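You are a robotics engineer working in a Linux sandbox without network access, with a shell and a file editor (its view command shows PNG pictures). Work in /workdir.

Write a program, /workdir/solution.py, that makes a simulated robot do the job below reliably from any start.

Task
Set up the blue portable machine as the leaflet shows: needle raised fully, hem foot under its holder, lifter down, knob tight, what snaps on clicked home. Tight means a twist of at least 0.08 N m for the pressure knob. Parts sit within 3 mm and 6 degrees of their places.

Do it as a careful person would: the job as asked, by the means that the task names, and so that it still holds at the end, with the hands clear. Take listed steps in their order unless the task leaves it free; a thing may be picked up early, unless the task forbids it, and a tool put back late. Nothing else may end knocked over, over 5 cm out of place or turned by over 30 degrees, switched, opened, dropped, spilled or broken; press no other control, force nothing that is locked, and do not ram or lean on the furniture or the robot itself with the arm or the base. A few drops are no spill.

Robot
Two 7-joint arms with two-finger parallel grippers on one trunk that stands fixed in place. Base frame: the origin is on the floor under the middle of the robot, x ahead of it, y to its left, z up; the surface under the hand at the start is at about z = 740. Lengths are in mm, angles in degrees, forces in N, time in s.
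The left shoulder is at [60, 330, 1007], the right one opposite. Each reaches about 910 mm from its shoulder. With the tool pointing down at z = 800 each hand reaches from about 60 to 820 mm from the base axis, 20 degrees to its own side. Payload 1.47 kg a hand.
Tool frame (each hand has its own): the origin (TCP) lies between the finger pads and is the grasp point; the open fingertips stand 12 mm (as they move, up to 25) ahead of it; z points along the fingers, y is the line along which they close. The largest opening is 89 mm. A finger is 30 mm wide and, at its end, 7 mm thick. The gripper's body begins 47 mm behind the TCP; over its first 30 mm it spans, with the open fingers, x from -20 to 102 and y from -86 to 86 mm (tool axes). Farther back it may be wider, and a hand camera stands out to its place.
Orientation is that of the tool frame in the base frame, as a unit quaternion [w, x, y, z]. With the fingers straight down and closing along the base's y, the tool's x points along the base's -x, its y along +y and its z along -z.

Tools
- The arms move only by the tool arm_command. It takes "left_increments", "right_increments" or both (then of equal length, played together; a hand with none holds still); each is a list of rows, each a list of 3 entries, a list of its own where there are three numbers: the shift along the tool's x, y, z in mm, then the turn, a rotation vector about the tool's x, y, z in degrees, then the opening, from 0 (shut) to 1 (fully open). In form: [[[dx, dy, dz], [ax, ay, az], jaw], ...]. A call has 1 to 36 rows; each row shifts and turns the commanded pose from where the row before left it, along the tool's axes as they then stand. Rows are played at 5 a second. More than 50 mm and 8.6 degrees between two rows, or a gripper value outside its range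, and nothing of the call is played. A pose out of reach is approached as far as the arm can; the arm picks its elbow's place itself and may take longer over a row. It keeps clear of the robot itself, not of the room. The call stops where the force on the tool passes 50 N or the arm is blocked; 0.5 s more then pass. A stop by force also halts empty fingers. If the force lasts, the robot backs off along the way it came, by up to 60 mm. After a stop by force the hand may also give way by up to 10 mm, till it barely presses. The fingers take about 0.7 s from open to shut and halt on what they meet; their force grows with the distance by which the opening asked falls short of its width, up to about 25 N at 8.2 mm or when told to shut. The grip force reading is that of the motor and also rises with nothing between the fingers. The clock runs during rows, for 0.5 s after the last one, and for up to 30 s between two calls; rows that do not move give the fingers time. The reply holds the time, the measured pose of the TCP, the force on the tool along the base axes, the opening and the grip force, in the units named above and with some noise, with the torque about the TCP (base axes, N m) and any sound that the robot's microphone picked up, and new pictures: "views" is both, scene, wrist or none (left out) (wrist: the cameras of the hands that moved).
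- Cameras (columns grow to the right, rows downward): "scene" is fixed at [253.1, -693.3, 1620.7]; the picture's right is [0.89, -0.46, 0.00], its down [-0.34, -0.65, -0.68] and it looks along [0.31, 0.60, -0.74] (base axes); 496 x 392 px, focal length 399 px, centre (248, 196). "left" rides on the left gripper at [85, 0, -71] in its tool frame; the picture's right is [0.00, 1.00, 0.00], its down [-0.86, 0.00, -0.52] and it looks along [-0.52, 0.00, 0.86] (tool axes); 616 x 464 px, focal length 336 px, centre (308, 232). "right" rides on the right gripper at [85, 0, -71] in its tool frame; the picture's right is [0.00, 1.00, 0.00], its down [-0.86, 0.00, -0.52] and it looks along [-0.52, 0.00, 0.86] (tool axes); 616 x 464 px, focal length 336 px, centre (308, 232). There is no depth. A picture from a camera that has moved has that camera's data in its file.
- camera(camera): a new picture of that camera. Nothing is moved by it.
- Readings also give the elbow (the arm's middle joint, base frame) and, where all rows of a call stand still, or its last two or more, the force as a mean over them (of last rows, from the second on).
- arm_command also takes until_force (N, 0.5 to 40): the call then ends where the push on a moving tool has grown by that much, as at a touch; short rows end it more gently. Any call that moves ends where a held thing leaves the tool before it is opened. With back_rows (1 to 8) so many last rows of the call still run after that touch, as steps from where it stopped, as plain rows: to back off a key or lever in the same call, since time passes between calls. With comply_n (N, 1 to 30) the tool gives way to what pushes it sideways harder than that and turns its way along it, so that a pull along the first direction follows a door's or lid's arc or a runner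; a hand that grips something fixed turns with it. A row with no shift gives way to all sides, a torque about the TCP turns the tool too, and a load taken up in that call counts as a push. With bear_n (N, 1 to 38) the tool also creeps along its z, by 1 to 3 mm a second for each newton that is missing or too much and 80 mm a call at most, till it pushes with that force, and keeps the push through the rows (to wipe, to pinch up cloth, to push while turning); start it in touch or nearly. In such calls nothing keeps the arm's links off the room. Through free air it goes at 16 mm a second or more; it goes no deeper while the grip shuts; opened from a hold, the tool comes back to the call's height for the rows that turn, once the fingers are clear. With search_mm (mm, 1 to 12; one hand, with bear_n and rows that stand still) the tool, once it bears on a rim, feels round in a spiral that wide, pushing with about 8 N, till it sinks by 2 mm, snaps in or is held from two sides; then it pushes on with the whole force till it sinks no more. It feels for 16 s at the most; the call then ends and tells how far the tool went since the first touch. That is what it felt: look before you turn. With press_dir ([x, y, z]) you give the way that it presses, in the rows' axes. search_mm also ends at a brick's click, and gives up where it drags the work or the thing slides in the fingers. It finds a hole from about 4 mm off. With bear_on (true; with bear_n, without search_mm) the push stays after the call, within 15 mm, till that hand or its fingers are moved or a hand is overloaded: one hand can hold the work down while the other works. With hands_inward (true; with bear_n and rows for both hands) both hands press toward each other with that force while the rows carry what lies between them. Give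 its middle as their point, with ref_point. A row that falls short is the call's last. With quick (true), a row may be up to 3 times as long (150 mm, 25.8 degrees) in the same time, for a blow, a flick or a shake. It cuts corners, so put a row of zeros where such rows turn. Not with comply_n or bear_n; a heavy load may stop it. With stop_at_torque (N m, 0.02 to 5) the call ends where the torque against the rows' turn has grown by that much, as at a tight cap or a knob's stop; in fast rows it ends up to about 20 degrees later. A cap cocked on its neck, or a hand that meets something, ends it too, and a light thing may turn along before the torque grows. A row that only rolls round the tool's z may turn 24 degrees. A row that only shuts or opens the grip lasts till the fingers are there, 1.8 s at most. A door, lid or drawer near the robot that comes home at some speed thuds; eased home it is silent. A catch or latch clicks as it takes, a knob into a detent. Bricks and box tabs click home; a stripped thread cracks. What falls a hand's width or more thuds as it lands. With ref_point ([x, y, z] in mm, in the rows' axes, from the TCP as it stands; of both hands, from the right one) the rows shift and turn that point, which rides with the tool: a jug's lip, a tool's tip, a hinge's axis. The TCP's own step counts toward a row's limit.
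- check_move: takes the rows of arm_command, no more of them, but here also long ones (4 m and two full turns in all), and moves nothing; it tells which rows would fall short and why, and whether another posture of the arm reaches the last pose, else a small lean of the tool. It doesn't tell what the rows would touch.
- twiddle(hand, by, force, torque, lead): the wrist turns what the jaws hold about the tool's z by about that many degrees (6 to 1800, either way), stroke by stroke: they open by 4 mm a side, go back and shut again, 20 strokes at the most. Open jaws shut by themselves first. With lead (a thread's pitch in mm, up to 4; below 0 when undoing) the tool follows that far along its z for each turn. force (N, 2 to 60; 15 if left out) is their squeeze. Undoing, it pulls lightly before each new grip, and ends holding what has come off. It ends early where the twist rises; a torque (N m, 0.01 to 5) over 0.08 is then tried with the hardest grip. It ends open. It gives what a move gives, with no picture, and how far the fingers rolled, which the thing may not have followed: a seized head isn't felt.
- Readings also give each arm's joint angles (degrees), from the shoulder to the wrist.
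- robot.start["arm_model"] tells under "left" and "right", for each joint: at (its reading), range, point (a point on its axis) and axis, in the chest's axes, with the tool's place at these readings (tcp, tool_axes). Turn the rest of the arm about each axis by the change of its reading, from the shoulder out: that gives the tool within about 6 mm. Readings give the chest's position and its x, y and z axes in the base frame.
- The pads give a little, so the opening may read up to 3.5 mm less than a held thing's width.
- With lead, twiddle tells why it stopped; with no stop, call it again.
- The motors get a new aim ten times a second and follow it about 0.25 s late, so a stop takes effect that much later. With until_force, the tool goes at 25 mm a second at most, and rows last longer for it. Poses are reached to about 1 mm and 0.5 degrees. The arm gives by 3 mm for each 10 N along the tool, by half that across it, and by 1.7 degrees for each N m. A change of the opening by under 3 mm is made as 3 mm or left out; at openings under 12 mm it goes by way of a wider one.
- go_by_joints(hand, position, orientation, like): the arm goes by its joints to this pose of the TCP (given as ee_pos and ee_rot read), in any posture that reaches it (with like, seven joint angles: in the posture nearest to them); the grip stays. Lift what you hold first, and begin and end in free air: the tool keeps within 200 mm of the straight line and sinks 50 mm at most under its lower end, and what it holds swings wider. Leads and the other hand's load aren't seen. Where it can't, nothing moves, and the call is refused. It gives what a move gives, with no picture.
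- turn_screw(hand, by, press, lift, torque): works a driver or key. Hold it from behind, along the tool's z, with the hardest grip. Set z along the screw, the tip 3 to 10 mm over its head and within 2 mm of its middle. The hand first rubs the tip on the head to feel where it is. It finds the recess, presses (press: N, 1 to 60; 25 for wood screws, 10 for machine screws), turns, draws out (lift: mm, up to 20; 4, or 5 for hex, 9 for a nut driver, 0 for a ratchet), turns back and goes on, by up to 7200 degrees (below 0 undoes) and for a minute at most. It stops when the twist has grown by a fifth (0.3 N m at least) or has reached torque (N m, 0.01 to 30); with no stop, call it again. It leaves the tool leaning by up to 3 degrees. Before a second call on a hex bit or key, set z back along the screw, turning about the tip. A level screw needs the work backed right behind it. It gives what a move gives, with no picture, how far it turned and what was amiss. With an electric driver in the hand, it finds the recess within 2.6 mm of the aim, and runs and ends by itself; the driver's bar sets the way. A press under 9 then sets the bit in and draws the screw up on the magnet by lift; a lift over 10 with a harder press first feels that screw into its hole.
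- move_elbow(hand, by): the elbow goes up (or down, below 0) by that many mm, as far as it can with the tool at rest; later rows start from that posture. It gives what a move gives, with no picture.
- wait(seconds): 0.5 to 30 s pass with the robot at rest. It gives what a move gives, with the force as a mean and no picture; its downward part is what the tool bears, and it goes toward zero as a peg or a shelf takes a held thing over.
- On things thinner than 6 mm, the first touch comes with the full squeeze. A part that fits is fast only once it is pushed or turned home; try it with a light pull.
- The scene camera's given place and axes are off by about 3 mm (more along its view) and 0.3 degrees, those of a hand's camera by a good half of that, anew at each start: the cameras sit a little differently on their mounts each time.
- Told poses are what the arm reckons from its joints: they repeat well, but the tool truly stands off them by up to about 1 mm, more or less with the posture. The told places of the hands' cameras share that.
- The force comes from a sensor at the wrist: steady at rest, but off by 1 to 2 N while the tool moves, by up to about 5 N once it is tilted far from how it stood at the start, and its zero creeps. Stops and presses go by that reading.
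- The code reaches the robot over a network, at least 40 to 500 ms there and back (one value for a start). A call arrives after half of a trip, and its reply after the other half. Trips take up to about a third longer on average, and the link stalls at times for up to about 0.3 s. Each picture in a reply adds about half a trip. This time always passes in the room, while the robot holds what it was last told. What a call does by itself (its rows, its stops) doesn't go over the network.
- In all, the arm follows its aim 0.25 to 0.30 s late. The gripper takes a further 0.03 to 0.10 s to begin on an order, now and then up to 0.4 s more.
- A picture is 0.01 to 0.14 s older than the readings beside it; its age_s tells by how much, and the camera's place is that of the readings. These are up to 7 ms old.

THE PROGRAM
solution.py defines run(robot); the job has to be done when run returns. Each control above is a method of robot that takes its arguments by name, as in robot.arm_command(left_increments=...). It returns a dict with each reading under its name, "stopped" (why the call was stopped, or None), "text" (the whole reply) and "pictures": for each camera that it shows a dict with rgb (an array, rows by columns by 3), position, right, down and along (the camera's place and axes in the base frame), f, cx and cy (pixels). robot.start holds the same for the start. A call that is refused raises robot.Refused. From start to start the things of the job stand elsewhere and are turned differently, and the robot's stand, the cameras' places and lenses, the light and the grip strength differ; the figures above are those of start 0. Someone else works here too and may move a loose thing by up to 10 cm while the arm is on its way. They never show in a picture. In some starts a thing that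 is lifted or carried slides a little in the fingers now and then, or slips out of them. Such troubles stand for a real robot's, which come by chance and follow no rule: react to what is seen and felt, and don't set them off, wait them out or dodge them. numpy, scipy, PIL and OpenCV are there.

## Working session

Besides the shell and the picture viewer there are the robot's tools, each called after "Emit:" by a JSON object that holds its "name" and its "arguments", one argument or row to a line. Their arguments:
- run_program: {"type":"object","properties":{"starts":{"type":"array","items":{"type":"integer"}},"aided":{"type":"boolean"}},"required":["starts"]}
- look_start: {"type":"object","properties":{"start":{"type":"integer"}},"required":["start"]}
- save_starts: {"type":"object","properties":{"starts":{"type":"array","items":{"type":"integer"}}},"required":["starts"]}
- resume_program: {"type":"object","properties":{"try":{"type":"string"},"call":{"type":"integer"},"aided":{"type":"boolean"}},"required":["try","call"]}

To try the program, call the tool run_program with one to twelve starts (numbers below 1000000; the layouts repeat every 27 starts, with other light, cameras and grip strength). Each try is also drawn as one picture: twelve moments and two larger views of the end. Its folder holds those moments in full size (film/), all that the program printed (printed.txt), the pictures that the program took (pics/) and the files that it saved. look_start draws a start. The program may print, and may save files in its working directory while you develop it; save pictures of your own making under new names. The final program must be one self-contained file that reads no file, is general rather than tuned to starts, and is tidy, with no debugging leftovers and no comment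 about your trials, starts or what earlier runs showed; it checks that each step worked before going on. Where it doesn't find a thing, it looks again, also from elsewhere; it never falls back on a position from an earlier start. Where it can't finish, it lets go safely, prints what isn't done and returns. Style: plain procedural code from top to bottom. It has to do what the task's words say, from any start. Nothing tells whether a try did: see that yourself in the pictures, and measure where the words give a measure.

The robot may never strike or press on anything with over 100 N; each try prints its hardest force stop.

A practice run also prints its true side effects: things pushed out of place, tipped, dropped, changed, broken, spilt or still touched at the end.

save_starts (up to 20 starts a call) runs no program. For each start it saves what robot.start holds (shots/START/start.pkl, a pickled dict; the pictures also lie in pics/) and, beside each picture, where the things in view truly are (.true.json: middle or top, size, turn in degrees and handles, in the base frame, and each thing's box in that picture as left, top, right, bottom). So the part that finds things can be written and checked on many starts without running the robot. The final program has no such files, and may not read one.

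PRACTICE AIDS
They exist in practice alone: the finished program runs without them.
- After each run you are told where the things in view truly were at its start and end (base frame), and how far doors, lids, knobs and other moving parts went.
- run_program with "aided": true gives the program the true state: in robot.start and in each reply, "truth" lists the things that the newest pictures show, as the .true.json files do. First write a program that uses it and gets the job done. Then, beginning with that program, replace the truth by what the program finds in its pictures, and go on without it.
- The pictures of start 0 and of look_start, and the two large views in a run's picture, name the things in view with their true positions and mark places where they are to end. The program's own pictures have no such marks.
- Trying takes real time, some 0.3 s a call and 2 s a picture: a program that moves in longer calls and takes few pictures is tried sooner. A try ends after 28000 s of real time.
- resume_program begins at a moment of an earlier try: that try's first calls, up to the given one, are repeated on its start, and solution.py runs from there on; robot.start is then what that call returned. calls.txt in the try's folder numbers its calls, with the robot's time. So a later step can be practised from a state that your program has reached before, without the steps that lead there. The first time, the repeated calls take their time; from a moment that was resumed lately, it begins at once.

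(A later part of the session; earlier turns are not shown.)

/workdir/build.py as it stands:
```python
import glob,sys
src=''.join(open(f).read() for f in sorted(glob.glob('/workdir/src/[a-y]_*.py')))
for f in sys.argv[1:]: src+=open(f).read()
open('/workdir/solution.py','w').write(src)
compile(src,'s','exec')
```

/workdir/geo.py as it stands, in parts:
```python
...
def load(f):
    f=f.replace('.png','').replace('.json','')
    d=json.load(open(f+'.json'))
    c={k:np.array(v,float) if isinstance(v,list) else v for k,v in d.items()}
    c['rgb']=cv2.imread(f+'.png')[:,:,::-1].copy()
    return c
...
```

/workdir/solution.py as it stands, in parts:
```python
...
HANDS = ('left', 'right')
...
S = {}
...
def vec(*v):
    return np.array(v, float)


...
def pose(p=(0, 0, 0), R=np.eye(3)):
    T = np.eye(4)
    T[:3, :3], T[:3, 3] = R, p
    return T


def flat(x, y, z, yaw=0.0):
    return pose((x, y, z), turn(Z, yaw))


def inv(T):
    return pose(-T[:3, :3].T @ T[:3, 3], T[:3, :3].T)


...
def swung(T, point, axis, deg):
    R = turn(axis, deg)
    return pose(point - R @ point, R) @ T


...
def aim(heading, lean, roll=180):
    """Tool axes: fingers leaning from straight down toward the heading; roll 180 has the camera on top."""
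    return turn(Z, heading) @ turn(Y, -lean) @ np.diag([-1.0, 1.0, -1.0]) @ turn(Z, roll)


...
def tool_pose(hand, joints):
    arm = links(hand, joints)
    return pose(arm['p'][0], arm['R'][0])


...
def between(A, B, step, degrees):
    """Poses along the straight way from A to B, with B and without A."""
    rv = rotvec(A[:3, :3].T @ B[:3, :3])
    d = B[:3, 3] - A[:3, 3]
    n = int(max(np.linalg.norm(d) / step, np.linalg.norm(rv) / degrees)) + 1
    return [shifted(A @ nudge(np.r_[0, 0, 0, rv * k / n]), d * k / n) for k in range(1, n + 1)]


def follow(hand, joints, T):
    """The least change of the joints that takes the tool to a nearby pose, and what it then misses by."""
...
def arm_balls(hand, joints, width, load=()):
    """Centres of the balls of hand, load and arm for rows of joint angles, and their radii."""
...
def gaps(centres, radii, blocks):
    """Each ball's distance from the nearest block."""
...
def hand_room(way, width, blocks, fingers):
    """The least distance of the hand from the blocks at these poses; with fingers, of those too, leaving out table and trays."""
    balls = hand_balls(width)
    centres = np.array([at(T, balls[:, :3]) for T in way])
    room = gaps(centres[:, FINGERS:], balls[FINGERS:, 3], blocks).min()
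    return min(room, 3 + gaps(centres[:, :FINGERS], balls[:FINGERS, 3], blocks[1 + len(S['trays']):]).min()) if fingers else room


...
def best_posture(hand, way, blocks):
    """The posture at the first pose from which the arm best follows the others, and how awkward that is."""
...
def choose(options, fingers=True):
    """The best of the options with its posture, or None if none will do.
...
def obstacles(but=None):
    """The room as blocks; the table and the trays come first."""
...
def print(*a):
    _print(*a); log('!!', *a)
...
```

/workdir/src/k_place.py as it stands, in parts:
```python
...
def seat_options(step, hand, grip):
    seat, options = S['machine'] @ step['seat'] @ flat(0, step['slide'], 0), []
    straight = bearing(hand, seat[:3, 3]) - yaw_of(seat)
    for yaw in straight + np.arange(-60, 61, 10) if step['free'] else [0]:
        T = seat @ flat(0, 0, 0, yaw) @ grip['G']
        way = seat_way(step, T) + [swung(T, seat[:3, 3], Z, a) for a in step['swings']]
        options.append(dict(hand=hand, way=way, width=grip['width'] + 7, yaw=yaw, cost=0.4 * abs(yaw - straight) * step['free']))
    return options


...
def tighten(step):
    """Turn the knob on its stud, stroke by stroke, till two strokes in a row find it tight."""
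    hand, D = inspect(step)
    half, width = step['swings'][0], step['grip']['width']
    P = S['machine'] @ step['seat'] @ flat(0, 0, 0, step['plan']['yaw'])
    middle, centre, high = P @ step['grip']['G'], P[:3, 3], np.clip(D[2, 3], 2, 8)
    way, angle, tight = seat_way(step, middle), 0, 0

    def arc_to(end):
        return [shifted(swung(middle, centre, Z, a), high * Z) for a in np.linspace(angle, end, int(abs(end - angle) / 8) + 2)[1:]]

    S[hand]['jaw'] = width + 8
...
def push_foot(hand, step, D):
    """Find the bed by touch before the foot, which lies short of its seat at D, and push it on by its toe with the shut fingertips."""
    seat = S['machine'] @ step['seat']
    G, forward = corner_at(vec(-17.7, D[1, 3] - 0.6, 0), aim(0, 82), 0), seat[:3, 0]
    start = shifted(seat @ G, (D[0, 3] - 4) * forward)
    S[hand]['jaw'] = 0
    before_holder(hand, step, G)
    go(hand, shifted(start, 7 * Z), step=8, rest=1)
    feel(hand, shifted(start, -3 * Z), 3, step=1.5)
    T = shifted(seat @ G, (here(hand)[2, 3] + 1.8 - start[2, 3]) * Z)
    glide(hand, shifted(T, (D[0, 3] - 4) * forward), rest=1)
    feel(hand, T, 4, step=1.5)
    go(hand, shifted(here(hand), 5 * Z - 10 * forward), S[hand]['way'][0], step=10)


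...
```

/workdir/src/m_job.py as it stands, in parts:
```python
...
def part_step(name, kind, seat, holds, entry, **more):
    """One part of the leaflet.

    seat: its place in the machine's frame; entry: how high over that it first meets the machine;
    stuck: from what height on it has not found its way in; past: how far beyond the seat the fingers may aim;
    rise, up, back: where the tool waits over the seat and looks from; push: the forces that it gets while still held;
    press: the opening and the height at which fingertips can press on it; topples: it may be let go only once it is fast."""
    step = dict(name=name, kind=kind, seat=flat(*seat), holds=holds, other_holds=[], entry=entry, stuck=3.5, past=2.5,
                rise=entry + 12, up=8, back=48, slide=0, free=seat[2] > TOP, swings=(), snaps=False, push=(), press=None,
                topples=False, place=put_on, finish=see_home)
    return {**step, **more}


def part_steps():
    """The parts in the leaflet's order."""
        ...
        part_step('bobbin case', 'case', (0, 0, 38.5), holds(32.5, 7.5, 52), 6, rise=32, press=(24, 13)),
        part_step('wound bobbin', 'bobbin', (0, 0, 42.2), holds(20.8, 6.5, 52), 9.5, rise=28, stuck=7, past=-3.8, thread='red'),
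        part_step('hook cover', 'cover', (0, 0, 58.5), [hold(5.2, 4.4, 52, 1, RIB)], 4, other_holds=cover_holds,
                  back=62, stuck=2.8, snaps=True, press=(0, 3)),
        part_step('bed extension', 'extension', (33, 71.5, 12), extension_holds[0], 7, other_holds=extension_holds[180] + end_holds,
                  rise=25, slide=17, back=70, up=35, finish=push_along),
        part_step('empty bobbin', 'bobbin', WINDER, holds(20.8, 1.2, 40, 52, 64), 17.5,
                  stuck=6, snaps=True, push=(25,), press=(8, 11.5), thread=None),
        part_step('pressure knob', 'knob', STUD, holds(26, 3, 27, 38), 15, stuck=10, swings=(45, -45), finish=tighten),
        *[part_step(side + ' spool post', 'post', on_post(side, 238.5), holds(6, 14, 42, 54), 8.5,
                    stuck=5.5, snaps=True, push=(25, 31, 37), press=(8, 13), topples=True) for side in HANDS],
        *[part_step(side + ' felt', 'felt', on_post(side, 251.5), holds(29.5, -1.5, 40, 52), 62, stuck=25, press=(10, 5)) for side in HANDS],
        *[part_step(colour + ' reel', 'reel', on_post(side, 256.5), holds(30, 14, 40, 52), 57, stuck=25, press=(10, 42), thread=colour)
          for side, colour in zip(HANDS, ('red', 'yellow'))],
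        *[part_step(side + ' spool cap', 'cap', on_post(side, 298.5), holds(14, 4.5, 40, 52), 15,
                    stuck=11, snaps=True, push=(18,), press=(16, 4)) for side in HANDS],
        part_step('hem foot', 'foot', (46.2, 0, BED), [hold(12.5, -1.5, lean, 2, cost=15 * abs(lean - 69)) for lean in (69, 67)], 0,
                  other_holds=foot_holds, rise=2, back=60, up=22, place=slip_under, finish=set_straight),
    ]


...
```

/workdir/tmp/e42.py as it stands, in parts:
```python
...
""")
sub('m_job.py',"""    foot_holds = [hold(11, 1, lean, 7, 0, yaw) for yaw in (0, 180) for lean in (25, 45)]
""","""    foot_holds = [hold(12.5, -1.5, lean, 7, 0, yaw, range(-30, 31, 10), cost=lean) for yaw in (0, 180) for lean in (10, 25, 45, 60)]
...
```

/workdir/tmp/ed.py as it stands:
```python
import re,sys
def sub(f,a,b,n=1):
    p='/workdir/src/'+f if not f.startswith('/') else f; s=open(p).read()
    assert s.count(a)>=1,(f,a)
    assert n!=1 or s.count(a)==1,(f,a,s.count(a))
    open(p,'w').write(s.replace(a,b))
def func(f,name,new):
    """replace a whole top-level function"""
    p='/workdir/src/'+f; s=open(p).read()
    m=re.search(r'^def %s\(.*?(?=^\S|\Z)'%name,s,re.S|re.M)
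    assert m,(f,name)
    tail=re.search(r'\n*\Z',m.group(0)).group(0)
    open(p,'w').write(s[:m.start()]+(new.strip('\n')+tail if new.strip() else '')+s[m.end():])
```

Emit:
{"name": "run_program", "arguments": {
  "starts": [1,2,10,18]
}}

```text
start 1: the program ran to its end; ended at 237 s after 162 calls; force stops 0; side effects: none; picture: runs/041_start1/film.png
truly, at the start (base frame, mm): bobbin case middle [570.0, 382.0, 750.0], turned -111.0 degrees; wound bobbin middle [535.0, 320.0, 750.0], turned -111.0 degrees; bed extension middle [405.0, 31.0, 765.0], turned -92.0 degrees; rolled hem foot middle [500.0, 410.0, 758.0], turned -111.0 degrees; spool felt middle [578.0, -271.0, 754.0], turned -107.0 degrees; cotton reel middle [698.0, -307.0, 765.0], turned -107.0 degrees; spool felt middle [559.0, -333.0, 754.0], turned -107.0 degrees; cotton reel middle [679.0, -369.0, 765.0], turned -107.0 degrees; hook cover middle [623.0, 440.0, 753.0], turned -96.0 degrees; unwound bobbin middle [479.0, 342.0, 750.0], turned -111.0 degrees; pressure knob middle [577.0, 285.0, 752.0], turned -111.0 degrees; spool post middle [755.0, -324.0, 784.0], turned -107.0 degrees; spool cap middle [637.0, -289.0, 751.0], turned -107.0 degrees; spool post middle [741.0, -372.0, 784.0], turned -107.0 degrees; spool cap middle [619.0, -351.0, 751.0], turned -107.0 degrees; foot lifter middle [611.0, 23.0, 890.0], turned to 0.1 degrees (shut 0.0, open 50.0)
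truly, at the end (base frame, mm): bobbin case middle [570.0, 382.0, 750.0], turned -111.0 degrees; bed extension middle [405.0, 31.0, 765.0], turned -92.0 degrees; rolled hem foot middle [640.0, 86.0, 805.0], turned -90.0 degrees; spool felt middle [578.0, -271.0, 754.0], turned -107.0 degrees; cotton reel middle [698.0, -307.0, 765.0], turned -107.0 degrees; spool felt middle [559.0, -333.0, 754.0], turned -107.0 degrees; cotton reel middle [679.0, -369.0, 765.0], turned -107.0 degrees; hook cover middle [593.0, 85.0, 804.0], turned -90.0 degrees; pressure knob middle [578.0, 285.0, 752.0], turned -111.0 degrees; spool post middle [755.0, -324.0, 784.0], turned -107.0 degrees; spool cap middle [637.0, -289.0, 751.0], turned -107.0 degrees; spool post middle [741.0, -372.0, 784.0], turned -107.0 degrees; spool cap middle [619.0, -351.0, 751.0], turned -107.0 degrees; balance wheel middle [647.0, -189.0, 926.0], turned to 99.9 degrees (shut 0.0, open 200.0); hook parts tray middle [566.0, 345.0, 748.0], turned -111.0 degrees; foot holder middle [650.0, 85.0, 832.0], slid to 9.0 (shut 0.0, open 9.0)
truly, parts that move: foot lifter turns from 0 (shut) to 50 (open) degrees: 0.1 at the start, 0.1 to 49.9 on the way, 49.9 at the end; balance wheel turns from 0 (shut) to 200 (open) degrees: -0 at the start, -0 to 99.9 on the way, 99.9 at the end; needle rod slides from -1 (shut) to 21 (open) mm: -0 at the start, -0 to 20 on the way, 20 at the end; foot holder slides from 0 (shut) to 9 (open) mm: 0.1 at the start, 0.1 to 9 on the way, 9 at the end

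start 2: the program ran to its end; ended at 270 s after 180 calls; force stops 0; side effects: none; picture: runs/041_start2/film.png
truly, at the start (base frame, mm): bobbin case middle [539.0, 267.0, 750.0], turned -56.0 degrees; wound bobbin middle [569.0, 203.0, 750.0], turned -56.0 degrees; bed extension middle [396.0, -153.0, 765.0], turned 109.0 degrees; rolled hem foot middle [475.0, 225.0, 758.0], turned -56.0 degrees; spool felt middle [529.0, -337.0, 754.0], turned -94.0 degrees; cotton reel middle [654.0, -346.0, 765.0], turned -94.0 degrees; spool felt middle [525.0, -402.0, 754.0], turned -94.0 degrees; cotton reel middle [649.0, -411.0, 765.0], turned -94.0 degrees; hook cover middle [421.0, 286.0, 752.0], turned 68.0 degrees; unwound bobbin middle [520.0, 169.0, 750.0], turned -56.0 degrees; pressure knob middle [622.0, 218.0, 752.0], turned -56.0 degrees; spool post middle [714.0, -350.0, 784.0], turned -94.0 degrees; spool cap middle [591.0, -341.0, 751.0], turned -94.0 degrees; spool post middle [710.0, -400.0, 784.0], turned -94.0 degrees; spool cap middle [587.0, -406.0, 751.0], turned -94.0 degrees; foot lifter middle [611.0, -77.0, 890.0], turned to 0.1 degrees (shut 0.0, open 50.0)
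truly, at the end (base frame, mm): bed extension middle [396.0, -153.0, 765.0], turned 109.0 degrees; rolled hem foot middle [639.0, -15.0, 805.0], turned -90.0 degrees; spool felt middle [529.0, -337.0, 754.0], turned -94.0 degrees; cotton reel middle [654.0, -346.0, 765.0], turned -94.0 degrees; spool felt middle [525.0, -402.0, 754.0], turned -94.0 degrees; cotton reel middle [649.0, -411.0, 765.0], turned -94.0 degrees; hook cover middle [593.0, -15.0, 804.0], turned -90.0 degrees; spool post middle [714.0, -350.0, 784.0], turned -94.0 degrees; spool cap middle [591.0, -341.0, 751.0], turned -94.0 degrees; spool post middle [710.0, -400.0, 784.0], turned -94.0 degrees; spool cap middle [587.0, -406.0, 751.0], turned -94.0 degrees; balance wheel middle [648.0, -290.0, 926.0], turned to 99.0 degrees (shut 0.0, open 200.0); portable machine middle [626.0, -96.0, 866.0], turned -90.0 degrees; foot lifter middle [627.0, -77.0, 855.0], turned to 49.9 degrees (shut 0.0, open 50.0); hook parts tray middle [567.0, 243.0, 748.0], turned -56.0 degrees; spool parts tray middle [616.0, -388.0, 748.0], turned -94.0 degrees
truly, parts that move: foot lifter turns from 0 (shut) to 50 (open) degrees: 0.1 at the start, 0.1 to 49.9 on the way, 49.9 at the end; balance wheel turns from 0 (shut) to 200 (open) degrees: -0 at the start, -0 to 99 on the way, 99 at the end; needle rod slides from -1 (shut) to 21 (open) mm: -0 at the start, -0 to 20 on the way, 20 at the end; foot holder slides from 0 (shut) to 9 (open) mm: 0.1 at the start, 0.1 to 0.1 on the way, 0.1 at the end

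start 10: the program ran to its end; ended at 338 s after 181 calls; force stops 0; side effects: none; picture: runs/041_start10/film.png
truly, at the start (base frame, mm): bobbin case middle [549.0, 313.0, 750.0], turned -83.0 degrees; wound bobbin middle [547.0, 243.0, 750.0], turned -83.0 degrees; bed extension middle [427.0, -97.0, 765.0], turned -177.0 degrees; rolled hem foot middle [473.0, 305.0, 758.0], turned -83.0 degrees; spool felt middle [586.0, -315.0, 754.0], turned -105.0 degrees; cotton reel middle [706.0, -348.0, 765.0], turned -105.0 degrees; spool felt middle [569.0, -377.0, 754.0], turned -105.0 degrees; cotton reel middle [689.0, -410.0, 765.0], turned -105.0 degrees; hook cover middle [827.0, 82.0, 746.0], turned -67.0 degrees; unwound bobbin middle [488.0, 235.0, 750.0], turned -83.0 degrees; pressure knob middle [601.0, 232.0, 752.0], turned -83.0 degrees; spool post middle [764.0, -364.0, 784.0], turned -105.0 degrees; spool cap middle [646.0, -331.0, 751.0], turned -105.0 degrees; spool post middle [751.0, -412.0, 784.0], turned -105.0 degrees; spool cap middle [628.0, -394.0, 751.0], turned -105.0 degrees; foot lifter middle [611.0, -27.0, 890.0], turned to 0.1 degrees (shut 0.0, open 50.0)
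truly, at the end (base frame, mm): bobbin case middle [549.0, 313.0, 750.0], turned -83.0 degrees; wound bobbin middle [547.0, 243.0, 750.0], turned -83.0 degrees; bed extension middle [427.0, -97.0, 765.0], turned -177.0 degrees; rolled hem foot middle [639.0, 36.0, 805.0], turned -90.0 degrees; spool felt middle [586.0, -315.0, 754.0], turned -105.0 degrees; cotton reel middle [706.0, -348.0, 765.0], turned -105.0 degrees; spool felt middle [569.0, -377.0, 754.0], turned -105.0 degrees; cotton reel middle [689.0, -410.0, 765.0], turned -105.0 degrees; hook cover middle [593.0, 35.0, 804.0], turned -90.0 degrees; unwound bobbin middle [488.0, 235.0, 750.0], turned -83.0 degrees; pressure knob middle [601.0, 232.0, 752.0], turned -83.0 degrees; spool post middle [764.0, -364.0, 784.0], turned -105.0 degrees; spool cap middle [646.0, -331.0, 751.0], turned -105.0 degrees; spool post middle [751.0, -412.0, 784.0], turned -105.0 degrees; spool cap middle [628.0, -394.0, 751.0], turned -105.0 degrees; balance wheel middle [648.0, -240.0, 926.0], turned to 99.0 degrees (shut 0.0, open 200.0)
truly, parts that move: foot lifter turns from 0 (shut) to 50 (open) degrees: 0.1 at the start, 0.1 to 49.9 on the way, 49.9 at the end; balance wheel turns from 0 (shut) to 200 (open) degrees: -0 at the start, -0 to 99.6 on the way, 99 at the end; needle rod slides from -1 (shut) to 21 (open) mm: -0 at the start, -0 to -0 on the way, -0 at the end; foot holder slides from 0 (shut) to 9 (open) mm: 0 at the start, 0 to 0.1 on the way, 0.1 at the end

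start 18: the program ran to its end; ended at 361 s after 221 calls; force stops 0; side effects: none; picture: runs/041_start18/film.png
truly, at the start (base frame, mm): bobbin case middle [661.0, 230.0, 750.0], turned -89.0 degrees; wound bobbin middle [652.0, 160.0, 750.0], turned -89.0 degrees; bed extension middle [508.0, -218.0, 765.0], turned -119.0 degrees; rolled hem foot middle [585.0, 231.0, 758.0], turned -89.0 degrees; spool felt middle [626.0, -394.0, 754.0], turned -75.0 degrees; cotton reel middle [746.0, -362.0, 765.0], turned -75.0 degrees; spool felt middle [642.0, -457.0, 754.0], turned -75.0 degrees; cotton reel middle [763.0, -425.0, 765.0], turned -75.0 degrees; hook cover middle [595.0, 351.0, 746.0], turned -165.0 degrees; unwound bobbin middle [592.0, 160.0, 750.0], turned -89.0 degrees; pressure knob middle [704.0, 144.0, 752.0], turned -89.0 degrees; spool post middle [805.0, -347.0, 784.0], turned -75.0 degrees; spool cap middle [686.0, -378.0, 751.0], turned -75.0 degrees; spool post middle [817.0, -396.0, 784.0], turned -75.0 degrees; spool cap middle [702.0, -441.0, 751.0], turned -75.0 degrees; foot lifter middle [661.0, -76.0, 890.0], turned to 0.1 degrees (shut 0.0, open 50.0)
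truly, at the end (base frame, mm): wound bobbin middle [652.0, 160.0, 750.0], turned -89.0 degrees; bed extension middle [508.0, -218.0, 765.0], turned -119.0 degrees; rolled hem foot middle [689.0, -13.0, 805.0], turned -90.0 degrees; spool felt middle [626.0, -394.0, 754.0], turned -75.0 degrees; cotton reel middle [746.0, -362.0, 765.0], turned -75.0 degrees; spool felt middle [642.0, -457.0, 754.0], turned -75.0 degrees; cotton reel middle [763.0, -425.0, 765.0], turned -75.0 degrees; hook cover middle [643.0, -15.0, 804.0], turned -90.0 degrees; pressure knob middle [704.0, 144.0, 752.0], turned -89.0 degrees; spool post middle [805.0, -347.0, 784.0], turned -75.0 degrees; spool cap middle [686.0, -378.0, 751.0], turned -75.0 degrees; spool post middle [817.0, -396.0, 784.0], turned -75.0 degrees; spool cap middle [702.0, -441.0, 751.0], turned -75.0 degrees; balance wheel middle [698.0, -289.0, 926.0], turned to 99.4 degrees (shut 0.0, open 200.0); portable machine middle [676.0, -96.0, 866.0], turned -90.0 degrees; foot lifter middle [677.0, -77.0, 855.0], turned to 49.9 degrees (shut 0.0, open 50.0)
truly, parts that move: foot lifter turns from 0 (shut) to 50 (open) degrees: 0.1 at the start, 0.1 to 49.9 on the way, 49.9 at the end; balance wheel turns from 0 (shut) to 200 (open) degrees: -0 at the start, -0 to 99.4 on the way, 99.4 at the end; needle rod slides from -1 (shut) to 21 (open) mm: -0 at the start, -0 to -0 on the way, -0 at the end; foot holder slides from 0 (shut) to 9 (open) mm: 0 at the start, 0 to 0.1 on the way, 0.1 at the end
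Trying again: stopped in row 3 (right hand): the arm was blocked; the commanded pose is now the measured one
```

```bash
cd /workdir && python3 sm.py 41; for n in 1 2 10 18; do grep -n "click" runs/041_start$n/log.txt | tail -2 | cut -c1-150; done; grep -B8 -A3 "blocked" runs/041_start18/log.txt | cut -c1-200 | head -30
```

```text
-- 1
  hem foot 86 t 130 | [-4.5 -0.5 0. 0. 0. 0. ] | [2. 0. 0. 0. 0. 0.] | [-2. 0. 0. 0. 0. 2.]
-- 2
  hook cover 18 t 28 | 44 moved [1.1 -0.6 -7. -0.6 -2. -0. ] 1.00 | 47 moved [1. -0.6 -7.2 -0.5 -2. 0.3] 0.91
  hem foot 97 t 144 | [-3.5 -2.5 0. 0. 0. 0. ] | [-3.5 -2.5 0. 0. 0. 2. ] | [0. -0.5 0. 0. 0. 0. ]
-- 10
  hook cover 15 t 31 | 43 regrip
  hem foot 125 t 233 | [-4. 0. 0. 0. 0. 2.] | [1.5 0. 0. 0. 0. 2. ]
-- 18
  hook cover 18 t 29 | 39 regrip
  hem foot 122 t 189 | [-3.5 2.5 0. 0. 0. -2. ] | 162  the right forearm leant on something, up to 15 N | stopped in row 3 (right hand | 163  until_force=10 the right forearm leant on something, up to 5 N | 164 stopped in row 3 (right hand): the arm was blocked | [-3.5 2. 0. 0. 0. -2. ] | [-3.5 0.5 0. 0. 0. -2. ] | [1.5 0.5 0. 0. 0. 0. ]
200:fitted hem foot [-2.  0.  0.  0.  0.  0.] clicks 1
211:  #150 t225 l [580.3  19.2 877.1] F [-0.3  0.5 -0.6] tz 0.00 w 0.0 until_force=15 heard: click
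217:fitted hem foot [ 0.  -0.5  0.   0.   0.   0. ] clicks 1
231:  #170 t257 l [579.9 -78.9 875. ] F [1.3 1.2 0.3] tz -0.01 w 0.0 until_force=15 heard: click
225:fitted hem foot [1.5 0.  0.  0.  0.  0. ] clicks 1
236:  #173 t322 r [579.9 -28.3 876.8] F [-0.2  0.4 -0.2] tz -0.04 w 0.0 until_force=15 heard: click
271:fitted hem foot [1.5 0.5 0.  0.  0.  0. ] clicks 1
285:  #213 t346 l [630.  -77.9 875.5] F [0.4 0.1 0.1] tz -0.09 w 0.0 until_force=15 heard: click
  #157 t244 r [642.5 -14.1 831.8] F [-0.2  0.1  0.2] tz -0.01 w 17.7  
  #158 t245 r [612.2 -14.8 847.9] F [ 0.2 -0.1  0.4] tz -0.00 w 17.7  
begin_at the place of the hem foot 0.1s ('right', 'cost 70', 'head 0 lean 67', [47.0, 47.0, 2.0, 110.0, 59.0, -54.0, -21.0])
  #159 t246 r [612.4 -14.9 848.3] F [0.  0.1 0.4] tz -0.00 w 17.7  
  #160 P24 picture right w 17.7
marks [ 0.1  0.1  0.2 -0.1] 0.71 M [643.4 -15.2 740.2] 0.13
foot offset [-3.5  2.5  0.   0.   0.  -2. ]
  #161 t250 r [622.6 -11.7 827.7] F [-0.1  0.4  0.1] tz -0.00 w 0.0  
  #162 t251 r [629.7 -11.9 827.8] F [ 0.2 -0.1  0.2] tz -0.00 w 0.0  the right forearm leant on something, up to 15 N | stopped in row 3 (right hand): the arm was blocked
  #163 t252 r [622.7 -11.5 827.4] F [-0.3  0.2  0.2] tz -0.00 w 0.0 until_force=10 the right forearm leant on something, up to 5 N
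  #164 t254 r [611.9 -15.1 847.6] F [0.1 0.3 0.3] tz 0.00 w 0.0 until_force=10 
!! Trying again: stopped in row 3 (right hand): the arm was blocked; the commanded pose is now the measured one
  #165 t256 r [533.9 -59.8 888.3] F [0.  0.  0.1] tz -0.01 w 0.0 travel 
  #166 t258 r [ 581.4  -91.9 1045.6] F [-0.1  0.1 -0.2] tz 0.01 w 0.0  
  #167 t260 r [ 440.1 -314.3 1130.2] F [0.  0.5 0. ] tz -0.00 w 0.0  
```

```bash
cd /workdir && sed -i 's/corner_at(vec(-17.7, D\[1, 3\] - 0.6, 0)/corner_at(vec(-19.2, D[1, 3] - 0.6, 0)/' src/k_place.py && python3 build.py && cat > tmp/t30.py <<'E'
import sys,pickle,glob; sys.path.insert(0,'.')
from solution import *
np.set_printoptions(precision=1,suppress=True,linewidth=200)
f=sorted(glob.glob('runs/041_start18/state_*.pkl')); print(f)
S.update(pickle.load(open(f[2],'rb')))
import solution
print([k for k in dir(solution) if k.isupper()])
E
python3 tmp/t30.py; sed -n 1,143p src/b_arm.py
```

```text
['runs/041_start18/state_0018.pkl', 'runs/041_start18/state_0091.pkl', 'runs/041_start18/state_0122.pkl', 'runs/041_start18/state_0201.pkl']
['ARM', 'AROUND', 'BED', 'BODY', 'CHANCE', 'COLOURS', 'DECKS', 'FINGERS', 'FLIP', 'FOOT_BARS', 'FOOT_OUTLINE', 'FORE', 'FOREARM', 'HANDS', 'HIGH', 'LEAFLET', 'LIFTER', 'LOW', 'MARKS', 'MOUNT', 'NEVER', 'ON_MACHINE', 'OPEN_FINGERS', 'PALM', 'PARTS', 'PLATE_EDGES', 'RAIL_EDGES', 'RECESS_EDGES', 'RIB', 'RING_EDGES', 'ROUND', 'S', 'SENSE', 'SHOULDER', 'SOCKETS', 'SOCKET_EDGES', 'STUD', 'STUD_EDGES', 'SURE', 'TABLE', 'TOP', 'TOP_LINES', 'TRIES', 'UPPER', 'WALLS', 'WHEEL', 'WIDEST', 'WINDER', 'WINDER_EDGES', 'X', 'Y', 'Z']

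# ---------------------------------------------------------------- the arms' geometry

LOW = vec(-175, -116, -175, -3, -175, -95, -175)
HIGH = vec(175, 118, 175, 181, 175, 178, 175)
SHOULDER = {'left': vec(60, 330, 1007), 'right': vec(60, -330, 1007)}
SENSE = {'left': vec(-1, 1, -1, 1, -1, 1, -1), 'right': np.ones(7)}
UPPER, FORE, PALM = vec(52.5, 0, 293), vec(-77.5, 0, 342.5), vec(-76, 0, 246.8)
FLIP = np.diag([-1.0, -1.0, 1.0])
WIDEST = 88.7
FOREARM = np.array([(0, 0, 58), (0, 55, 46), (60, 62, 38), (115, 40, 42), (160, 10, 54), (220, 0, 60), (290, 0, 78)])
FINGERS, ARM = 14, 10
NEVER = 1000


def spin(axis, angles):
    i, j = (0, 1) if axis == 'z' else (2, 0)
    R = np.zeros(np.shape(angles) + (3, 3)) + np.eye(3)
    R[..., i, i] = R[..., j, j] = np.cos(angles)
    R[..., j, i] = np.sin(angles)
    R[..., i, j] = -np.sin(angles)
    return R


def links(hand, joints):
    """Elbow, wrist, tool and joint axes for rows of joint angles."""
    a = np.radians(np.atleast_2d(joints) * SENSE[hand])
    R, axes, frames = np.eye(3), [], []
    for k, axis in enumerate('zyzyzyz'):
        R = R @ spin(axis, a[:, k])
        frames.append(R)
        axes.append(R[:, :, 2 if axis == 'z' else 1] * SENSE[hand][k])
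    elbow = SHOULDER[hand] + frames[2] @ UPPER
    wrist = elbow + frames[3] @ FORE
    tcp = wrist + frames[5] @ PALM
    pivots = [SHOULDER[hand] + 0 * tcp] * 3 + [elbow, wrist, wrist, tcp]
    return dict(elbow=elbow, wrist=wrist, p=tcp, R=R @ FLIP, axes=np.stack(axes, 1), pivots=np.stack(pivots, 1))


def tool_pose(hand, joints):
    arm = links(hand, joints)
    return pose(arm['p'][0], arm['R'][0])


def postures(hand, T, step=4.0):
    """Rows of joint angles that put the tool at T, one for each angle of the last joint and each branch."""
    last = np.arange(-170, 171, step)
    R6 = T[:3, :3] @ FLIP @ spin('z', -np.radians(last * SENSE[hand][6]))
    span = T[:3, 3] - R6 @ PALM - SHOULDER[hand]
    d = np.linalg.norm(span, axis=1, keepdims=True)
    u, la, lb = span / d, np.linalg.norm(UPPER), np.linalg.norm(FORE)
    out = []
    with np.errstate(invalid='ignore', divide='ignore'):
        a4 = np.arccos((d[:, 0] ** 2 - la ** 2 - lb ** 2) / (2 * la * lb))
        a4 += np.arctan2(UPPER[0], UPPER[2]) - np.arctan2(FORE[0], FORE[2])
        local = (spin('y', -a4) @ UPPER + FORE) / d
        ux, uz = np.sum(u * R6[:, :, 0], 1), np.sum(u * R6[:, :, 2], 1)
        for bend in (1, -1):
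            a6 = np.arctan2(-ux, uz) + bend * np.arccos(local[:, 2] / np.hypot(ux, uz))
            R5 = R6 @ spin('y', -a6)
            v = np.einsum('nij,ni->nj', R5, u) * np.sign(local[:, :1])
            a5 = -np.arctan2(v[:, 1], v[:, 0])
            R3 = R5 @ spin('z', -a5) @ spin('y', -a4)
            for s in (1, -1):
                a1, a3 = np.arctan2(s * R3[:, 1, 2], s * R3[:, 0, 2]), np.arctan2(s * R3[:, 2, 1], -s * R3[:, 2, 0])
                q = np.degrees(np.c_[a1, s * np.arccos(R3[:, 2, 2]), a3, a4, a5, a6]) * SENSE[hand][:6]
                out.append(np.c_[wrap(q), last])
        q = np.vstack(out)
        return q[np.all((q > LOW) & (q < HIGH), 1)]


def between(A, B, step, degrees):
    """Poses along the straight way from A to B, with B and without A."""
    rv = rotvec(A[:3, :3].T @ B[:3, :3])
    d = B[:3, 3] - A[:3, 3]
    n = int(max(np.linalg.norm(d) / step, np.linalg.norm(rv) / degrees)) + 1
    return [shifted(A @ nudge(np.r_[0, 0, 0, rv * k / n]), d * k / n) for k in range(1, n + 1)]


def follow(hand, joints, T):
    """The least change of the joints that takes the tool to a nearby pose, and what it then misses by."""
    for _ in range(3):
        arm = links(hand, joints)
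        miss = np.c_[T[:3, 3] - arm['p'], 200 * np.radians(rotvec(T[:3, :3] @ arm['R'].transpose(0, 2, 1)))]
        J = np.concatenate([np.cross(arm['axes'], arm['p'][:, None] - arm['pivots']), 200 * arm['axes']], 2)
        step = J @ np.linalg.solve(J.transpose(0, 2, 1) @ J + 4 * np.eye(6), miss[..., None])
        joints = joints + np.clip(np.degrees(step[..., 0]), -25, 25)
    return joints, np.linalg.norm(miss, axis=1)


def tip_depth(width):
    """How far the fingertips stand ahead of the tool's origin at this opening."""
    return np.sqrt(55.0 ** 2 - (width / 2 - 8.9) ** 2) - 30.0


def hand_balls(width):
    """The hand as balls (x, y, z, radius) in the tool's frame; the first ones are the fingers."""
    w, tip = width / 2, tip_depth(width)
    half = [(x, w + 4, tip - 4, 4) for x in (-11, 0, 11)]
    half += [(x, w + 6, tip - z, 6) for x in (-9, 9) for z in (14, 26)]
    half += [(x, w + 10, tip - 42, 11) for x in (-7, 7)]
    half += [(0, w + 26, tip - 56, 17), (0, w + 30, tip - 72, 17), (0, 28, -75, 29), (0, 18, -115, 39)]
    balls = [(x, s * y, z, r) for x, y, z, r in half for s in (1, -1)]
    balls += [(-42, y, z, 17) for y in (-18, 18) for z in (-93, -112)]
    return np.array(balls + [(87, 0, -81, 24), (58, 0, -108, 18), (0, 0, -160, 44), (0, 0, -205, 48), (0, 0, -245, 52)])


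def arm_balls(hand, joints, width, load=()):
    """Centres of the balls of hand, load and arm for rows of joint angles, and their radii."""
    arm = links(hand, joints)
    tool = np.vstack([np.reshape(load, (-1, 4)), hand_balls(width)])
    centres = [np.einsum('nij,kj->nki', arm['R'], tool[:, :3]) + arm['p'][:, None]]
    forward, bulge = arm['axes'][:, 4] * SENSE[hand][4], arm['axes'][:, 5] * np.sign(SHOULDER[hand][1])
    centres += [(arm['wrist'] - back * forward + aside * bulge)[:, None] for back, aside, _ in FOREARM] + [arm['elbow'][:, None]]
    return np.concatenate(centres, 1), np.r_[tool[:, 3], FOREARM[:, 2], 92]


def block(T, x0, x1, y0, y1, z0, z1):
    return inv(T @ flat((x0 + x1) / 2, (y0 + y1) / 2, (z0 + z1) / 2)), vec(x1 - x0, y1 - y0, z1 - z0) / 2


def gaps(centres, radii, blocks):
    """Each ball's distance from the nearest block."""
    gap = np.full(centres.shape[:-1], 500.0)
    for back, half in blocks:
        d = np.abs(at(back, centres)) - half
        gap = np.minimum(gap, np.linalg.norm(np.maximum(d, 0), axis=-1) + np.minimum(d.max(-1), 0))
    return gap - radii


def strain(hand, joints):
    """How awkward postures are: near the joints' ends, stretched out, folded up, with a straight wrist, or with the elbow low or aside."""
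    arm = links(hand, joints)
    spare = np.minimum(joints - LOW, HIGH - joints)
    cost = np.sum(np.maximum(0, 25 - spare) ** 2, 1) * 0.2 + NEVER * (spare.min(1) < 3) + 0.15 * np.maximum(0, 20 - np.abs(joints[:, 5])) ** 2
    upper, span = arm['elbow'] - SHOULDER[hand], arm['wrist'] - SHOULDER[hand]
    length = np.linalg.norm(span, axis=1)
    cost += 0.08 * np.maximum(0, length - 610) ** 2 + 0.02 * np.maximum(0, 300 - length) ** 2 + NEVER * ((length > 646) | (length < 205))
    side = np.cross(span, Z)
    cost += 0.15 * np.abs(np.sum(upper * side, 1)) / (np.linalg.norm(side, axis=1) + 1)
    cost += 0.3 * np.maximum(0, 60 - upper[:, 2]) + np.maximum(0, np.abs(joints[:, 0]) - 90)
    return cost + 0.15 * (np.abs(joints[:, 2]) + 0.5 * np.abs(joints[:, 4]))
```

```bash
cd /workdir && cat > tmp/t30.py <<'E'
import sys,pickle,glob; sys.path.insert(0,'.')
from solution import *
np.set_printoptions(precision=1,suppress=True,linewidth=200)
S.update(pickle.load(open('runs/041_start18/state_0201.pkl','rb')))
q=vec(47,47,2,110,59,-54,-21)[None]; h='right'
T0=tool_pose(h,q[0]); T1=pose((629.7,-11.9,827.8),aim(0,82))
for P in between(T0,T1,10,3): q,m=follow(h,q,P)
print(q,m)
c,r=arm_balls(h,q,0)
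bl=obstacles()
for k in range(-11,0):
    g=[gaps(c[:,k:][:,:1],r[k:][:1],[b])[0,0] for b in bl]
    j=int(np.argmin(g)); print(c[0,k],r[k],'gap %.0f'%g[j],j,inv(bl[j][0])[:3,3],bl[j][1])
E
python3 tmp/t30.py
```

```text
[[ 48.8  63.   -2.5 100.1  51.  -69.3 -11.8]] [0.]
[471.3 -11.9 850.1] 44.0 gap 66 0 [593.4 -14.5 640.3] [850. 900. 100.]
[426.7 -11.9 856.3] 48.0 gap 68 0 [593.4 -14.5 640.3] [850. 900. 100.]
[387.1 -11.9 861.9] 52.0 gap 70 0 [593.4 -14.5 640.3] [850. 900. 100.]
[374.9   3.6 788.5] 58.0 gap -10 0 [593.4 -14.5 640.3] [850. 900. 100.]
[373.4 -50.3 777.4] 46.0 gap -9 0 [593.4 -14.5 640.3] [850. 900. 100.]
[359.8 -68.5 833.3] 38.0 gap 55 0 [593.4 -14.5 640.3] [850. 900. 100.]
[348.2 -57.5 890.3] 42.0 gap 108 0 [593.4 -14.5 640.3] [850. 900. 100.]
[339.  -36.7 939.4] 54.0 gap 145 0 [593.4 -14.5 640.3] [850. 900. 100.]
[325.9 -38.3 998.8] 60.0 gap 199 0 [593.4 -14.5 640.3] [850. 900. 100.]
[ 310.2  -51.7 1065.7] 78.0 gap 247 0 [593.4 -14.5 640.3] [850. 900. 100.]
[ 249.3 -117.1 1093.3] 92.0 gap 261 0 [593.4 -14.5 640.3] [850. 900. 100.]
```

```bash
cd /workdir && python3 - <<'E'
import sys; sys.path.insert(0,'tmp')
from ed import *
sub('k_place.py',"[swung(T, seat[:3, 3], Z, a) for a in step['swings']]","[swung(T, seat[:3, 3], seat[:3, :3] @ axis, a) for axis, a in step['swings']]")
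sub('k_place.py',"half, width = step['swings'][0], step['grip']['width']","half, width = step['swings'][0][1], step['grip']['width']")
sub('m_job.py',"swings=(45, -45)","swings=((Z, 45), (Z, -45))")
sub('m_job.py',"rise=2, back=60, up=22, place=slip_under","rise=2, back=60, up=22, swings=((Y, -14),), place=slip_under")
sub('m_job.py',"""    press: the opening and the height at which fingertips can press on it; topples: it may be let go only once it is fast.""","""    press: the opening and the height at which fingertips can press on it; topples: it may be let go only once it is fast;
    swings: axes and angles by which the tool must be able to swing about the seat.""")
E
python3 build.py && cat > tmp/t31.py <<'E'
import sys,pickle,glob; sys.path.insert(0,'.')
from solution import *
np.set_printoptions(precision=1,suppress=True,linewidth=200)
S.update(pickle.load(open('runs/041_start18/state_0122.pkl','rb')))
S['things']=[];S['trays']=[]
step=part_steps()[-1]
for x in (593,643):
  for y in (-15,35,85,135,186):
    S['machine']=flat(x,y,740); S['room']=S['machine']
    for hand in HANDS:
      out=[]
      for sw in ((),step['swings']):
        for g in step['holds'][:1]:
          p=choose(seat_options(dict(step,swings=sw),hand,g),False)
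          out.append(None if p is None else (int(p['cost']),p['joints'].round().astype(int).tolist()))
      print(x,y,hand,out)
E
python3 tmp/t31.py
```

```text
593 -15 left [None, None]
593 -15 right [None, None]
593 35 left [None, None]
593 35 right [None, None]
593 85 left [None, None]
593 85 right [None, None]
593 135 left [None, None]
593 135 right [None, None]
593 186 left [None, None]
593 186 right [None, None]
643 -15 left [None, None]
643 -15 right [None, None]
643 35 left [None, None]
643 35 right [None, None]
643 85 left [None, None]
643 85 right [None, None]
643 135 left [None, None]
643 135 right [None, None]
643 186 left [None, None]
643 186 right [None, None]
```

```bash
cd /workdir && sed -n 1,221p src/j_grip.py
```

```text
# ---------------------------------------------------------------- taking things up

def corner_at(point, R, width):
    """The tool's pose, with these axes, that has the lower corners of the fingers on both sides of a point."""
    return pose(point - R @ vec(-15, 0, tip_depth(width)), R)


def hold(width, height, lean, x=0.0, y=0.0, yaw=0, skews=(0,), cost=0):
    """A grip in a part's frame, with the fingers' lower corner at this height on both sides of (x, y).

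    The jaws may come askew by the given angles, and turn the part as they shut."""
    corner = vec(-0.5 - 15 * max(0, 1 - lean / 25), 0, height)
    G = flat(x, y, 0, yaw) @ corner_at(corner, aim(0, lean), width)
    return dict(G=G, width=width, height=height, centre=vec(x, y, 0), skews=skews, cost=cost)


def grip_way(kind, P, grip):
    """The poses from which a part at P is looked at, looked at again and gripped."""
    T, height = P @ grip['G'], PARTS[kind]['size'][2]
    above = shifted(T, (height - grip['height'] + 12) * Z)
    first = view_pose(P[:3, 3] + height * Z - 20 * ahead(T), 160 + radius(kind), T[:3, :3])
    return [shifted(first, max(0, above[2, 3] + 10 - first[2, 3]) * Z), above, T]


def grip_options(thing, hand, grip, cost):
    kind, P, options = thing['kind'], thing['T'], []
    straight = bearing(hand, P[:3, 3]) - yaw_of(P)
    for skew in straight + np.arange(-105, 106, 15) if kind in ROUND else grip['skews']:
        first, above, T = grip_way(kind, swung(P, at(P, grip['centre']), Z, skew), grip)
        awkward = 0.4 * abs(skew - straight) if kind in ROUND else 3 * abs(skew)
        width = min(WIDEST, grip['width'] + 12 + (kind not in ROUND) * 0.5 * abs(skew))
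        for start, gape, more in ((first, WIDEST, 0), (shifted(above, 45 * Z), WIDEST, 120), (first, max(width, 46), 140)):
            options.append(dict(hand=hand, way=[start, above, T], width=width, cost=cost + grip['cost'] + awkward + more,
                                thing=thing, grip=grip, skew=skew, gape=gape))
    return options


def holding(hand):
    held = S[hand]['held']
    if held and not held['width'] - 4.5 < S[hand]['width'] < held['width'] + 4:
        S[hand]['held'] = None
        S['lost'] = at(inv(S['machine']), here(hand)[:3, 3])
    return bool(S[hand]['held'])


def over_ground(hand, T):
    """T, where the fingertips are meant to be a millimetre over the ground, with its height put right by touching that."""
    if feel(hand, shifted(here(hand), (T[2, 3] - 3.5 - here(hand)[2, 3]) * Z), 3, step=1.5):
        return shifted(T, (here(hand)[2, 3] + 1 - T[2, 3]) * Z)
    return T


def take(step, plan):
    """From the plan's first pose, look at the thing, grip it and lift it."""
    hand, thing, grip, kind = plan['hand'], plan['thing'], plan['grip'], step['kind']
    first, deck = look(hand), thing['deck']
    seen = [t for t in notice(first, [kind], thing['T'][:3, 3], 130, deck) if t['kind'] == kind and apart(t['T'], thing['T']) < 12]
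    if not seen:
        S['things'] = [t for t in S['things'] if t is not thing]
        raise Trouble('the %s is not where it was seen' % step['name'])
    if thread_of(seen[0]) != step.get('thread', thread_of(seen[0])):
        raise Trouble('this %s has other thread' % kind)
    P = seen[0]['T'] = locate([first], kind, seen[0]['T'], deck)[0]
    if kind in ROUND:
        P = flat(*P[:3, 3], yaw_of(thing['T']))
    elif abs(wrap(yaw_of(P) - yaw_of(thing['T']))) > 12 or P[:3, 2] @ thing['T'][:3, 2] < 0.99:
        raise Trouble('the %s lies otherwise than it seemed' % step['name'])
    skew = plan['skew'] and plan['skew'] + wrap(yaw_of(thing['T']) - yaw_of(P))
    S[hand]['jaw'] = plan['width']
    go(hand, grip_way(kind, swung(P, at(P, grip['centre']), Z, skew), grip)[1], rest=2)
    second = look(hand)
    Q = locate([first, second], kind, P, deck)[0]
    if fit_part([in_the_open(second, deck)], PARTS[kind], Q, [0.1] * 6, (1.5,))[1] < 0.3:
        raise Trouble('the %s does not stay where it was seen' % step['name'])
    Q = swung(Q, at(Q, grip['centre']), Z, skew)
    too_low = TABLE + (deck or 4 * (Q[2, 3] > TABLE + 2)) + 1 - Q[2, 3] - grip['height']
    T = shifted(Q @ grip['G'], max(0, too_low) * Z)
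    G, above = inv(Q) @ T, shifted(T, (here(hand)[2, 3] - T[2, 3]) * Z)
    go(hand, above)
    if feel(hand, T, 6, step=5) and here(hand)[2, 3] > T[2, 3] + 2:
        go(hand, above)
        raise Trouble('the fingers met something on their way to the %s' % step['name'])
    settle(hand, over_ground(hand, T) if kind == 'foot' and too_low > -1 else T)
    if jaws(hand, 0) > 11 and kind == 'foot':
        G = shifted(G, 0.22 * (S[hand]['width'] - 11) * Y)
    S[hand]['held'] = dict(kind=kind, G=G, first=G, width=grip['width'], grip=grip, thing=seen[0], tried=False)
    if not holding(hand):
        jaws(hand, plan['width'])
        go(hand, above)
        raise Trouble('the jaws did not shut on the %s' % step['name'])
    S['things'] = [t for t in S['things'] if t is not seen[0]]
    go(hand, above, step=5)
    go(hand, plan['way'][0] if deck else shifted(T, max(45, above[2, 3] - T[2, 3]) * Z), step=12)


def slip_of(P, Q):
    """How far a part that was gripped at P has gone ahead or aside, has sunk and has tipped when it is at Q."""
    D = inv(P) @ Q
    return vec(np.linalg.norm(D[:2, 3]), abs(D[2, 3]), np.degrees(np.arccos(min(D[2, 2], 1))))


def slid_fits(pic, shape, P, pinch, spread):
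    """Fits of a held part that may have slid far from P, or tipped about the pinch; sinking straight is likeliest."""
    grid = np.array([(a, z, tilt) for tilt in range(-24, 25, 2) for a in np.arange(-6, 6.1, 0.5) for z in range(-20, 4, 2)])
    tipped = {tilt: swung(P, at(P, pinch), pic['tool'][:3, 1], tilt) for tilt in set(grid[:, 2])}
    guesses = [shifted(tipped[tilt], a * ahead(pic['tool']) + z * Z) for a, z, tilt in grid]
    edges = edges_seen(shape, P, pic)
    support = edge_support(pic, np.array([placed(G, edges) for G in guesses]), 1.2)
    tops = [np.argsort(np.abs(grid) @ doubt - support)[:n] for doubt, n in (((1, 0, 1), 3), ((0.005, 0, 1), 3), ((0.005, 0, 0.002), 8))]
    return [fit_part([pic], shape, guesses[k], spread, (3, 2, 1.5)) for k in np.unique(np.concatenate(tops))]


def measure_held(hand, pic):
    """Find how the part truly sits in the fingers, where it may have slid or tipped; gives the picture with the part masked."""
    if not holding(hand):
        raise Trouble('the part has left the fingers')
    held = S[hand]['held']
    kind, bare = held['kind'], dict(pic, hidden=0 * pic['hidden'])
    first, last = (pic['tool'] @ inv(held[G]) for G in ('first', 'G'))
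    shape = {**PARTS[kind], **PARTS[kind].get('held', {})}
    points = at(first, shape['edges'][:, :3])
    x, y, _ = at(inv(pic['tool']), points).T
    shape['edges'] = shape['edges'][shows(pic, points) | (x > 17) | (np.abs(y) < S[hand]['width'] / 2 - 0.7)]
    aside, roll, twist = dict(foot=(0.01, 0.4, 0.01), cover=(0.8, 1.5, 1.5), extension=(0.8, 0.4, 1.5)).get(kind, (0.8, 0.4, 0.01))
    fits = [fit_part([bare], shape, P, (1.5, aside, 0.8, roll, 0.4, twist), (5, 3, 2, 1.5)) for P in (first, last)]
    if fits[0][1] < 0.7 and kind != 'foot':
        pinch = held['grip']['centre'] + (held['grip']['height'] + 8) * Z
        fits += slid_fits(bare, shape, first, pinch, (0.4, aside, 2, roll, 0.3, twist))
    Q, share = max(fits, key=lambda fit: fit[1] - min(np.minimum(slip_of(first, fit[0]) * 0.03, 0.12).sum(), 0.27))
    if share > 0.4:
        held['G'] = inv(Q) @ pic['tool']
    return masked(pic, pic['tool'] @ inv(held['G']), shape['boxes'])


def sunk(held):
    """How far the held part seems to have slid down since it was gripped."""
    return max(0, held['G'][2, 3] - held['first'][2, 3])


def let_go(hand, rise):
    jaws(hand, S[hand]['held']['width'] + 7)
    S[hand]['held'] = None
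    lift(hand, rise, step=8)


def bare_spots(pic, reach):
    """Places in front of the machine where the picture shows nothing but table within reach."""
    pic = in_the_open(pic)
    disc = np.vstack([ring(r, 0)[:, :3] for r in np.arange(5, reach + 1, 8)])
    spots = [at(S['machine'], (x, y, 0)) for x in range(-100, -260, -30) for y in range(-240, 280, 40)]
    return [p for p in spots if shows(pic, p + disc).mean() > 0.9 and coloured(pic, p + disc, 'wood') > 0.8
            and np.mean(likeness(sample(pic['tone'], project(pic, p + disc)), 'wood')[shows(pic, p + disc)] < 0.2) < 0.01]


def set_down(hand, regrips=()):
    """Put the held part on the bare table, so that it can be taken with one of the regrips (hand and grip) if any are given."""
    held = S[hand]['held']
    kind, options = held['kind'], []
    lean = np.degrees(np.arccos(-held['G'][2, 2]))

    def askew(arm, T):
        return abs(wrap(np.degrees(np.arctan2(*ahead(T)[1::-1])) - bearing(arm, T[:3, 3])))

    def test(option):
        thing = dict(kind=kind, T=option['P'])
        plan = choose([o for arm, grip in regrips for o in grip_options(thing, arm, grip, 0)])
        return not regrips or (plan is not None and plan['cost'] < 250)

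    for y in (30, -150, 200):
        pic = look_at(at(S['machine'], (-170 - 3 * (lean - 31), y, 0)), 380, (lean,), (hand,))
        for spot in bare_spots(measure_held(hand, pic), radius(kind) + 22):
            for P in [flat(*spot, yaw) for yaw in range(0, 360, 20)]:
                T = P @ held['G']
                costs = [askew(arm, P @ grip['G']) * (kind not in ROUND) + 0.3 * abs(np.linalg.norm((spot - SHOULDER[arm])[:2]) - 520)
                         for arm, grip in regrips]
                if askew(hand, T) < 110 or lean < 20:
                    options.append(dict(hand=hand, way=[shifted(T, 40 * Z), T], width=held['width'] + 7, cost=1.5 * min(costs, default=0), P=P, test=test))
        if choose(options):
            break
    plan = begin_at(options, 'a bare place on the table')
    measure_held(hand, look(hand))
    T = plan['P'] @ held['G']
    go(hand, shifted(T, 22 * Z))
    feel(hand, shifted(T, -(sunk(held) + 3) * Z), 4)
    P = here(hand) @ inv(held['G'])
    let_go(hand, PARTS[kind]['size'][2] + 15)
    S['things'].append({**held['thing'], 'deck': 0, 'T': flat(*P[:2, 3], TABLE, yaw_of(P))})


def fetch(step):
    """Take the step's part in a grip with which it can be put in place, and give the hand that has it.

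    It goes by way of the table if it cannot be gripped so where it lies, or if it did not go in as it is held."""
    onward = {}
    for hand in HANDS:
        for k, grip in enumerate(step['holds']):
            plan = choose(seat_options(step, hand, grip), False)
            onward[hand, k] = 0.5 * plan['cost'] if plan else None
    final = [(hand, step['holds'][k]) for (hand, k), cost in onward.items() if cost is not None]
    if not final:
        survey(-120, 0, 250)
        raise Trouble('the way to the place of the %s is not clear' % step['name'])
    for _ in range(4):
        for hand in filter(holding, HANDS):
            held = S[hand]['held']
            if step['topples'] or (not held['tried'] and any(hand == arm and held['grip'] is grip for arm, grip in final)):
                held['tried'] = True
                return hand
            set_down(hand, final)
        options = []
        for thing in seek(step):
            doubt = 150 * max(0, 0.8 - thing['score'])
            for (hand, k), cost in onward.items():
                options += grip_options(thing, hand, step['holds'][k], doubt + ((NEVER if step['topples'] else 400) if cost is None else cost))
            for hand in HANDS:
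                for grip in step['other_holds']:
                    options += grip_options(thing, hand, grip, doubt + 400)
        take(step, begin_at(options, 'the ' + step['name']))
    raise Trouble('the %s cannot be gripped as it has to be' % step['name'])
```

```bash
cd /workdir && cat > tmp/t32.py <<'E'
import sys,pickle,glob; sys.path.insert(0,'.')
from solution import *
np.set_printoptions(precision=1,suppress=True,linewidth=200)
S.update(pickle.load(open('runs/041_start18/state_0122.pkl','rb')))
step=part_steps()[-1]
print(S['machine'],S['room'], S['fitted'], S['placed'])
for sw in ((),step['swings']):
  o=seat_options(dict(step,swings=sw),'right',step['holds'][0])[0]
  print([hand_room([T],o['width'],obstacles(),False) for T in o['way']], best_posture('right',o['way'],obstacles()))
E
python3 tmp/t32.py
```

```text
[[  1.   -0.    0.  642.2]
 [  0.    1.    0.  -15.1]
 [  0.    0.    1.  740. ]
 [  0.    0.    0.    1. ]] [[  1.   -0.    0.  642.7]
 [  0.    1.    0.  -14.3]
 [  0.    0.    1.  740. ]
 [  0.    0.    0.    1. ]] [('cover', array([[ 1. ,  0. ,  0. ,  0.2],
       [ 0. ,  1. ,  0. , -0.2],
       [ 0. ,  0. ,  1. , 58.5],
       [ 0. ,  0. ,  0. ,  1. ]]))] []
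[np.float64(35.348052319637425), np.float64(3.5215762776259805), np.float64(1.525092409497569)] (array([ 50.5,  48.7,  -1.8, 110.5,  57.9, -55.4, -18. ]), np.float64(17.062699552143034))
[np.float64(35.348052319637425), np.float64(3.5215762776259805), np.float64(1.525092409497569), np.float64(-7.449512171206333)] (array([  36.8,   28.8,    2.1,  117.3, -125. ,   45.9,  150. ]), np.float64(49.17330266633327))
```

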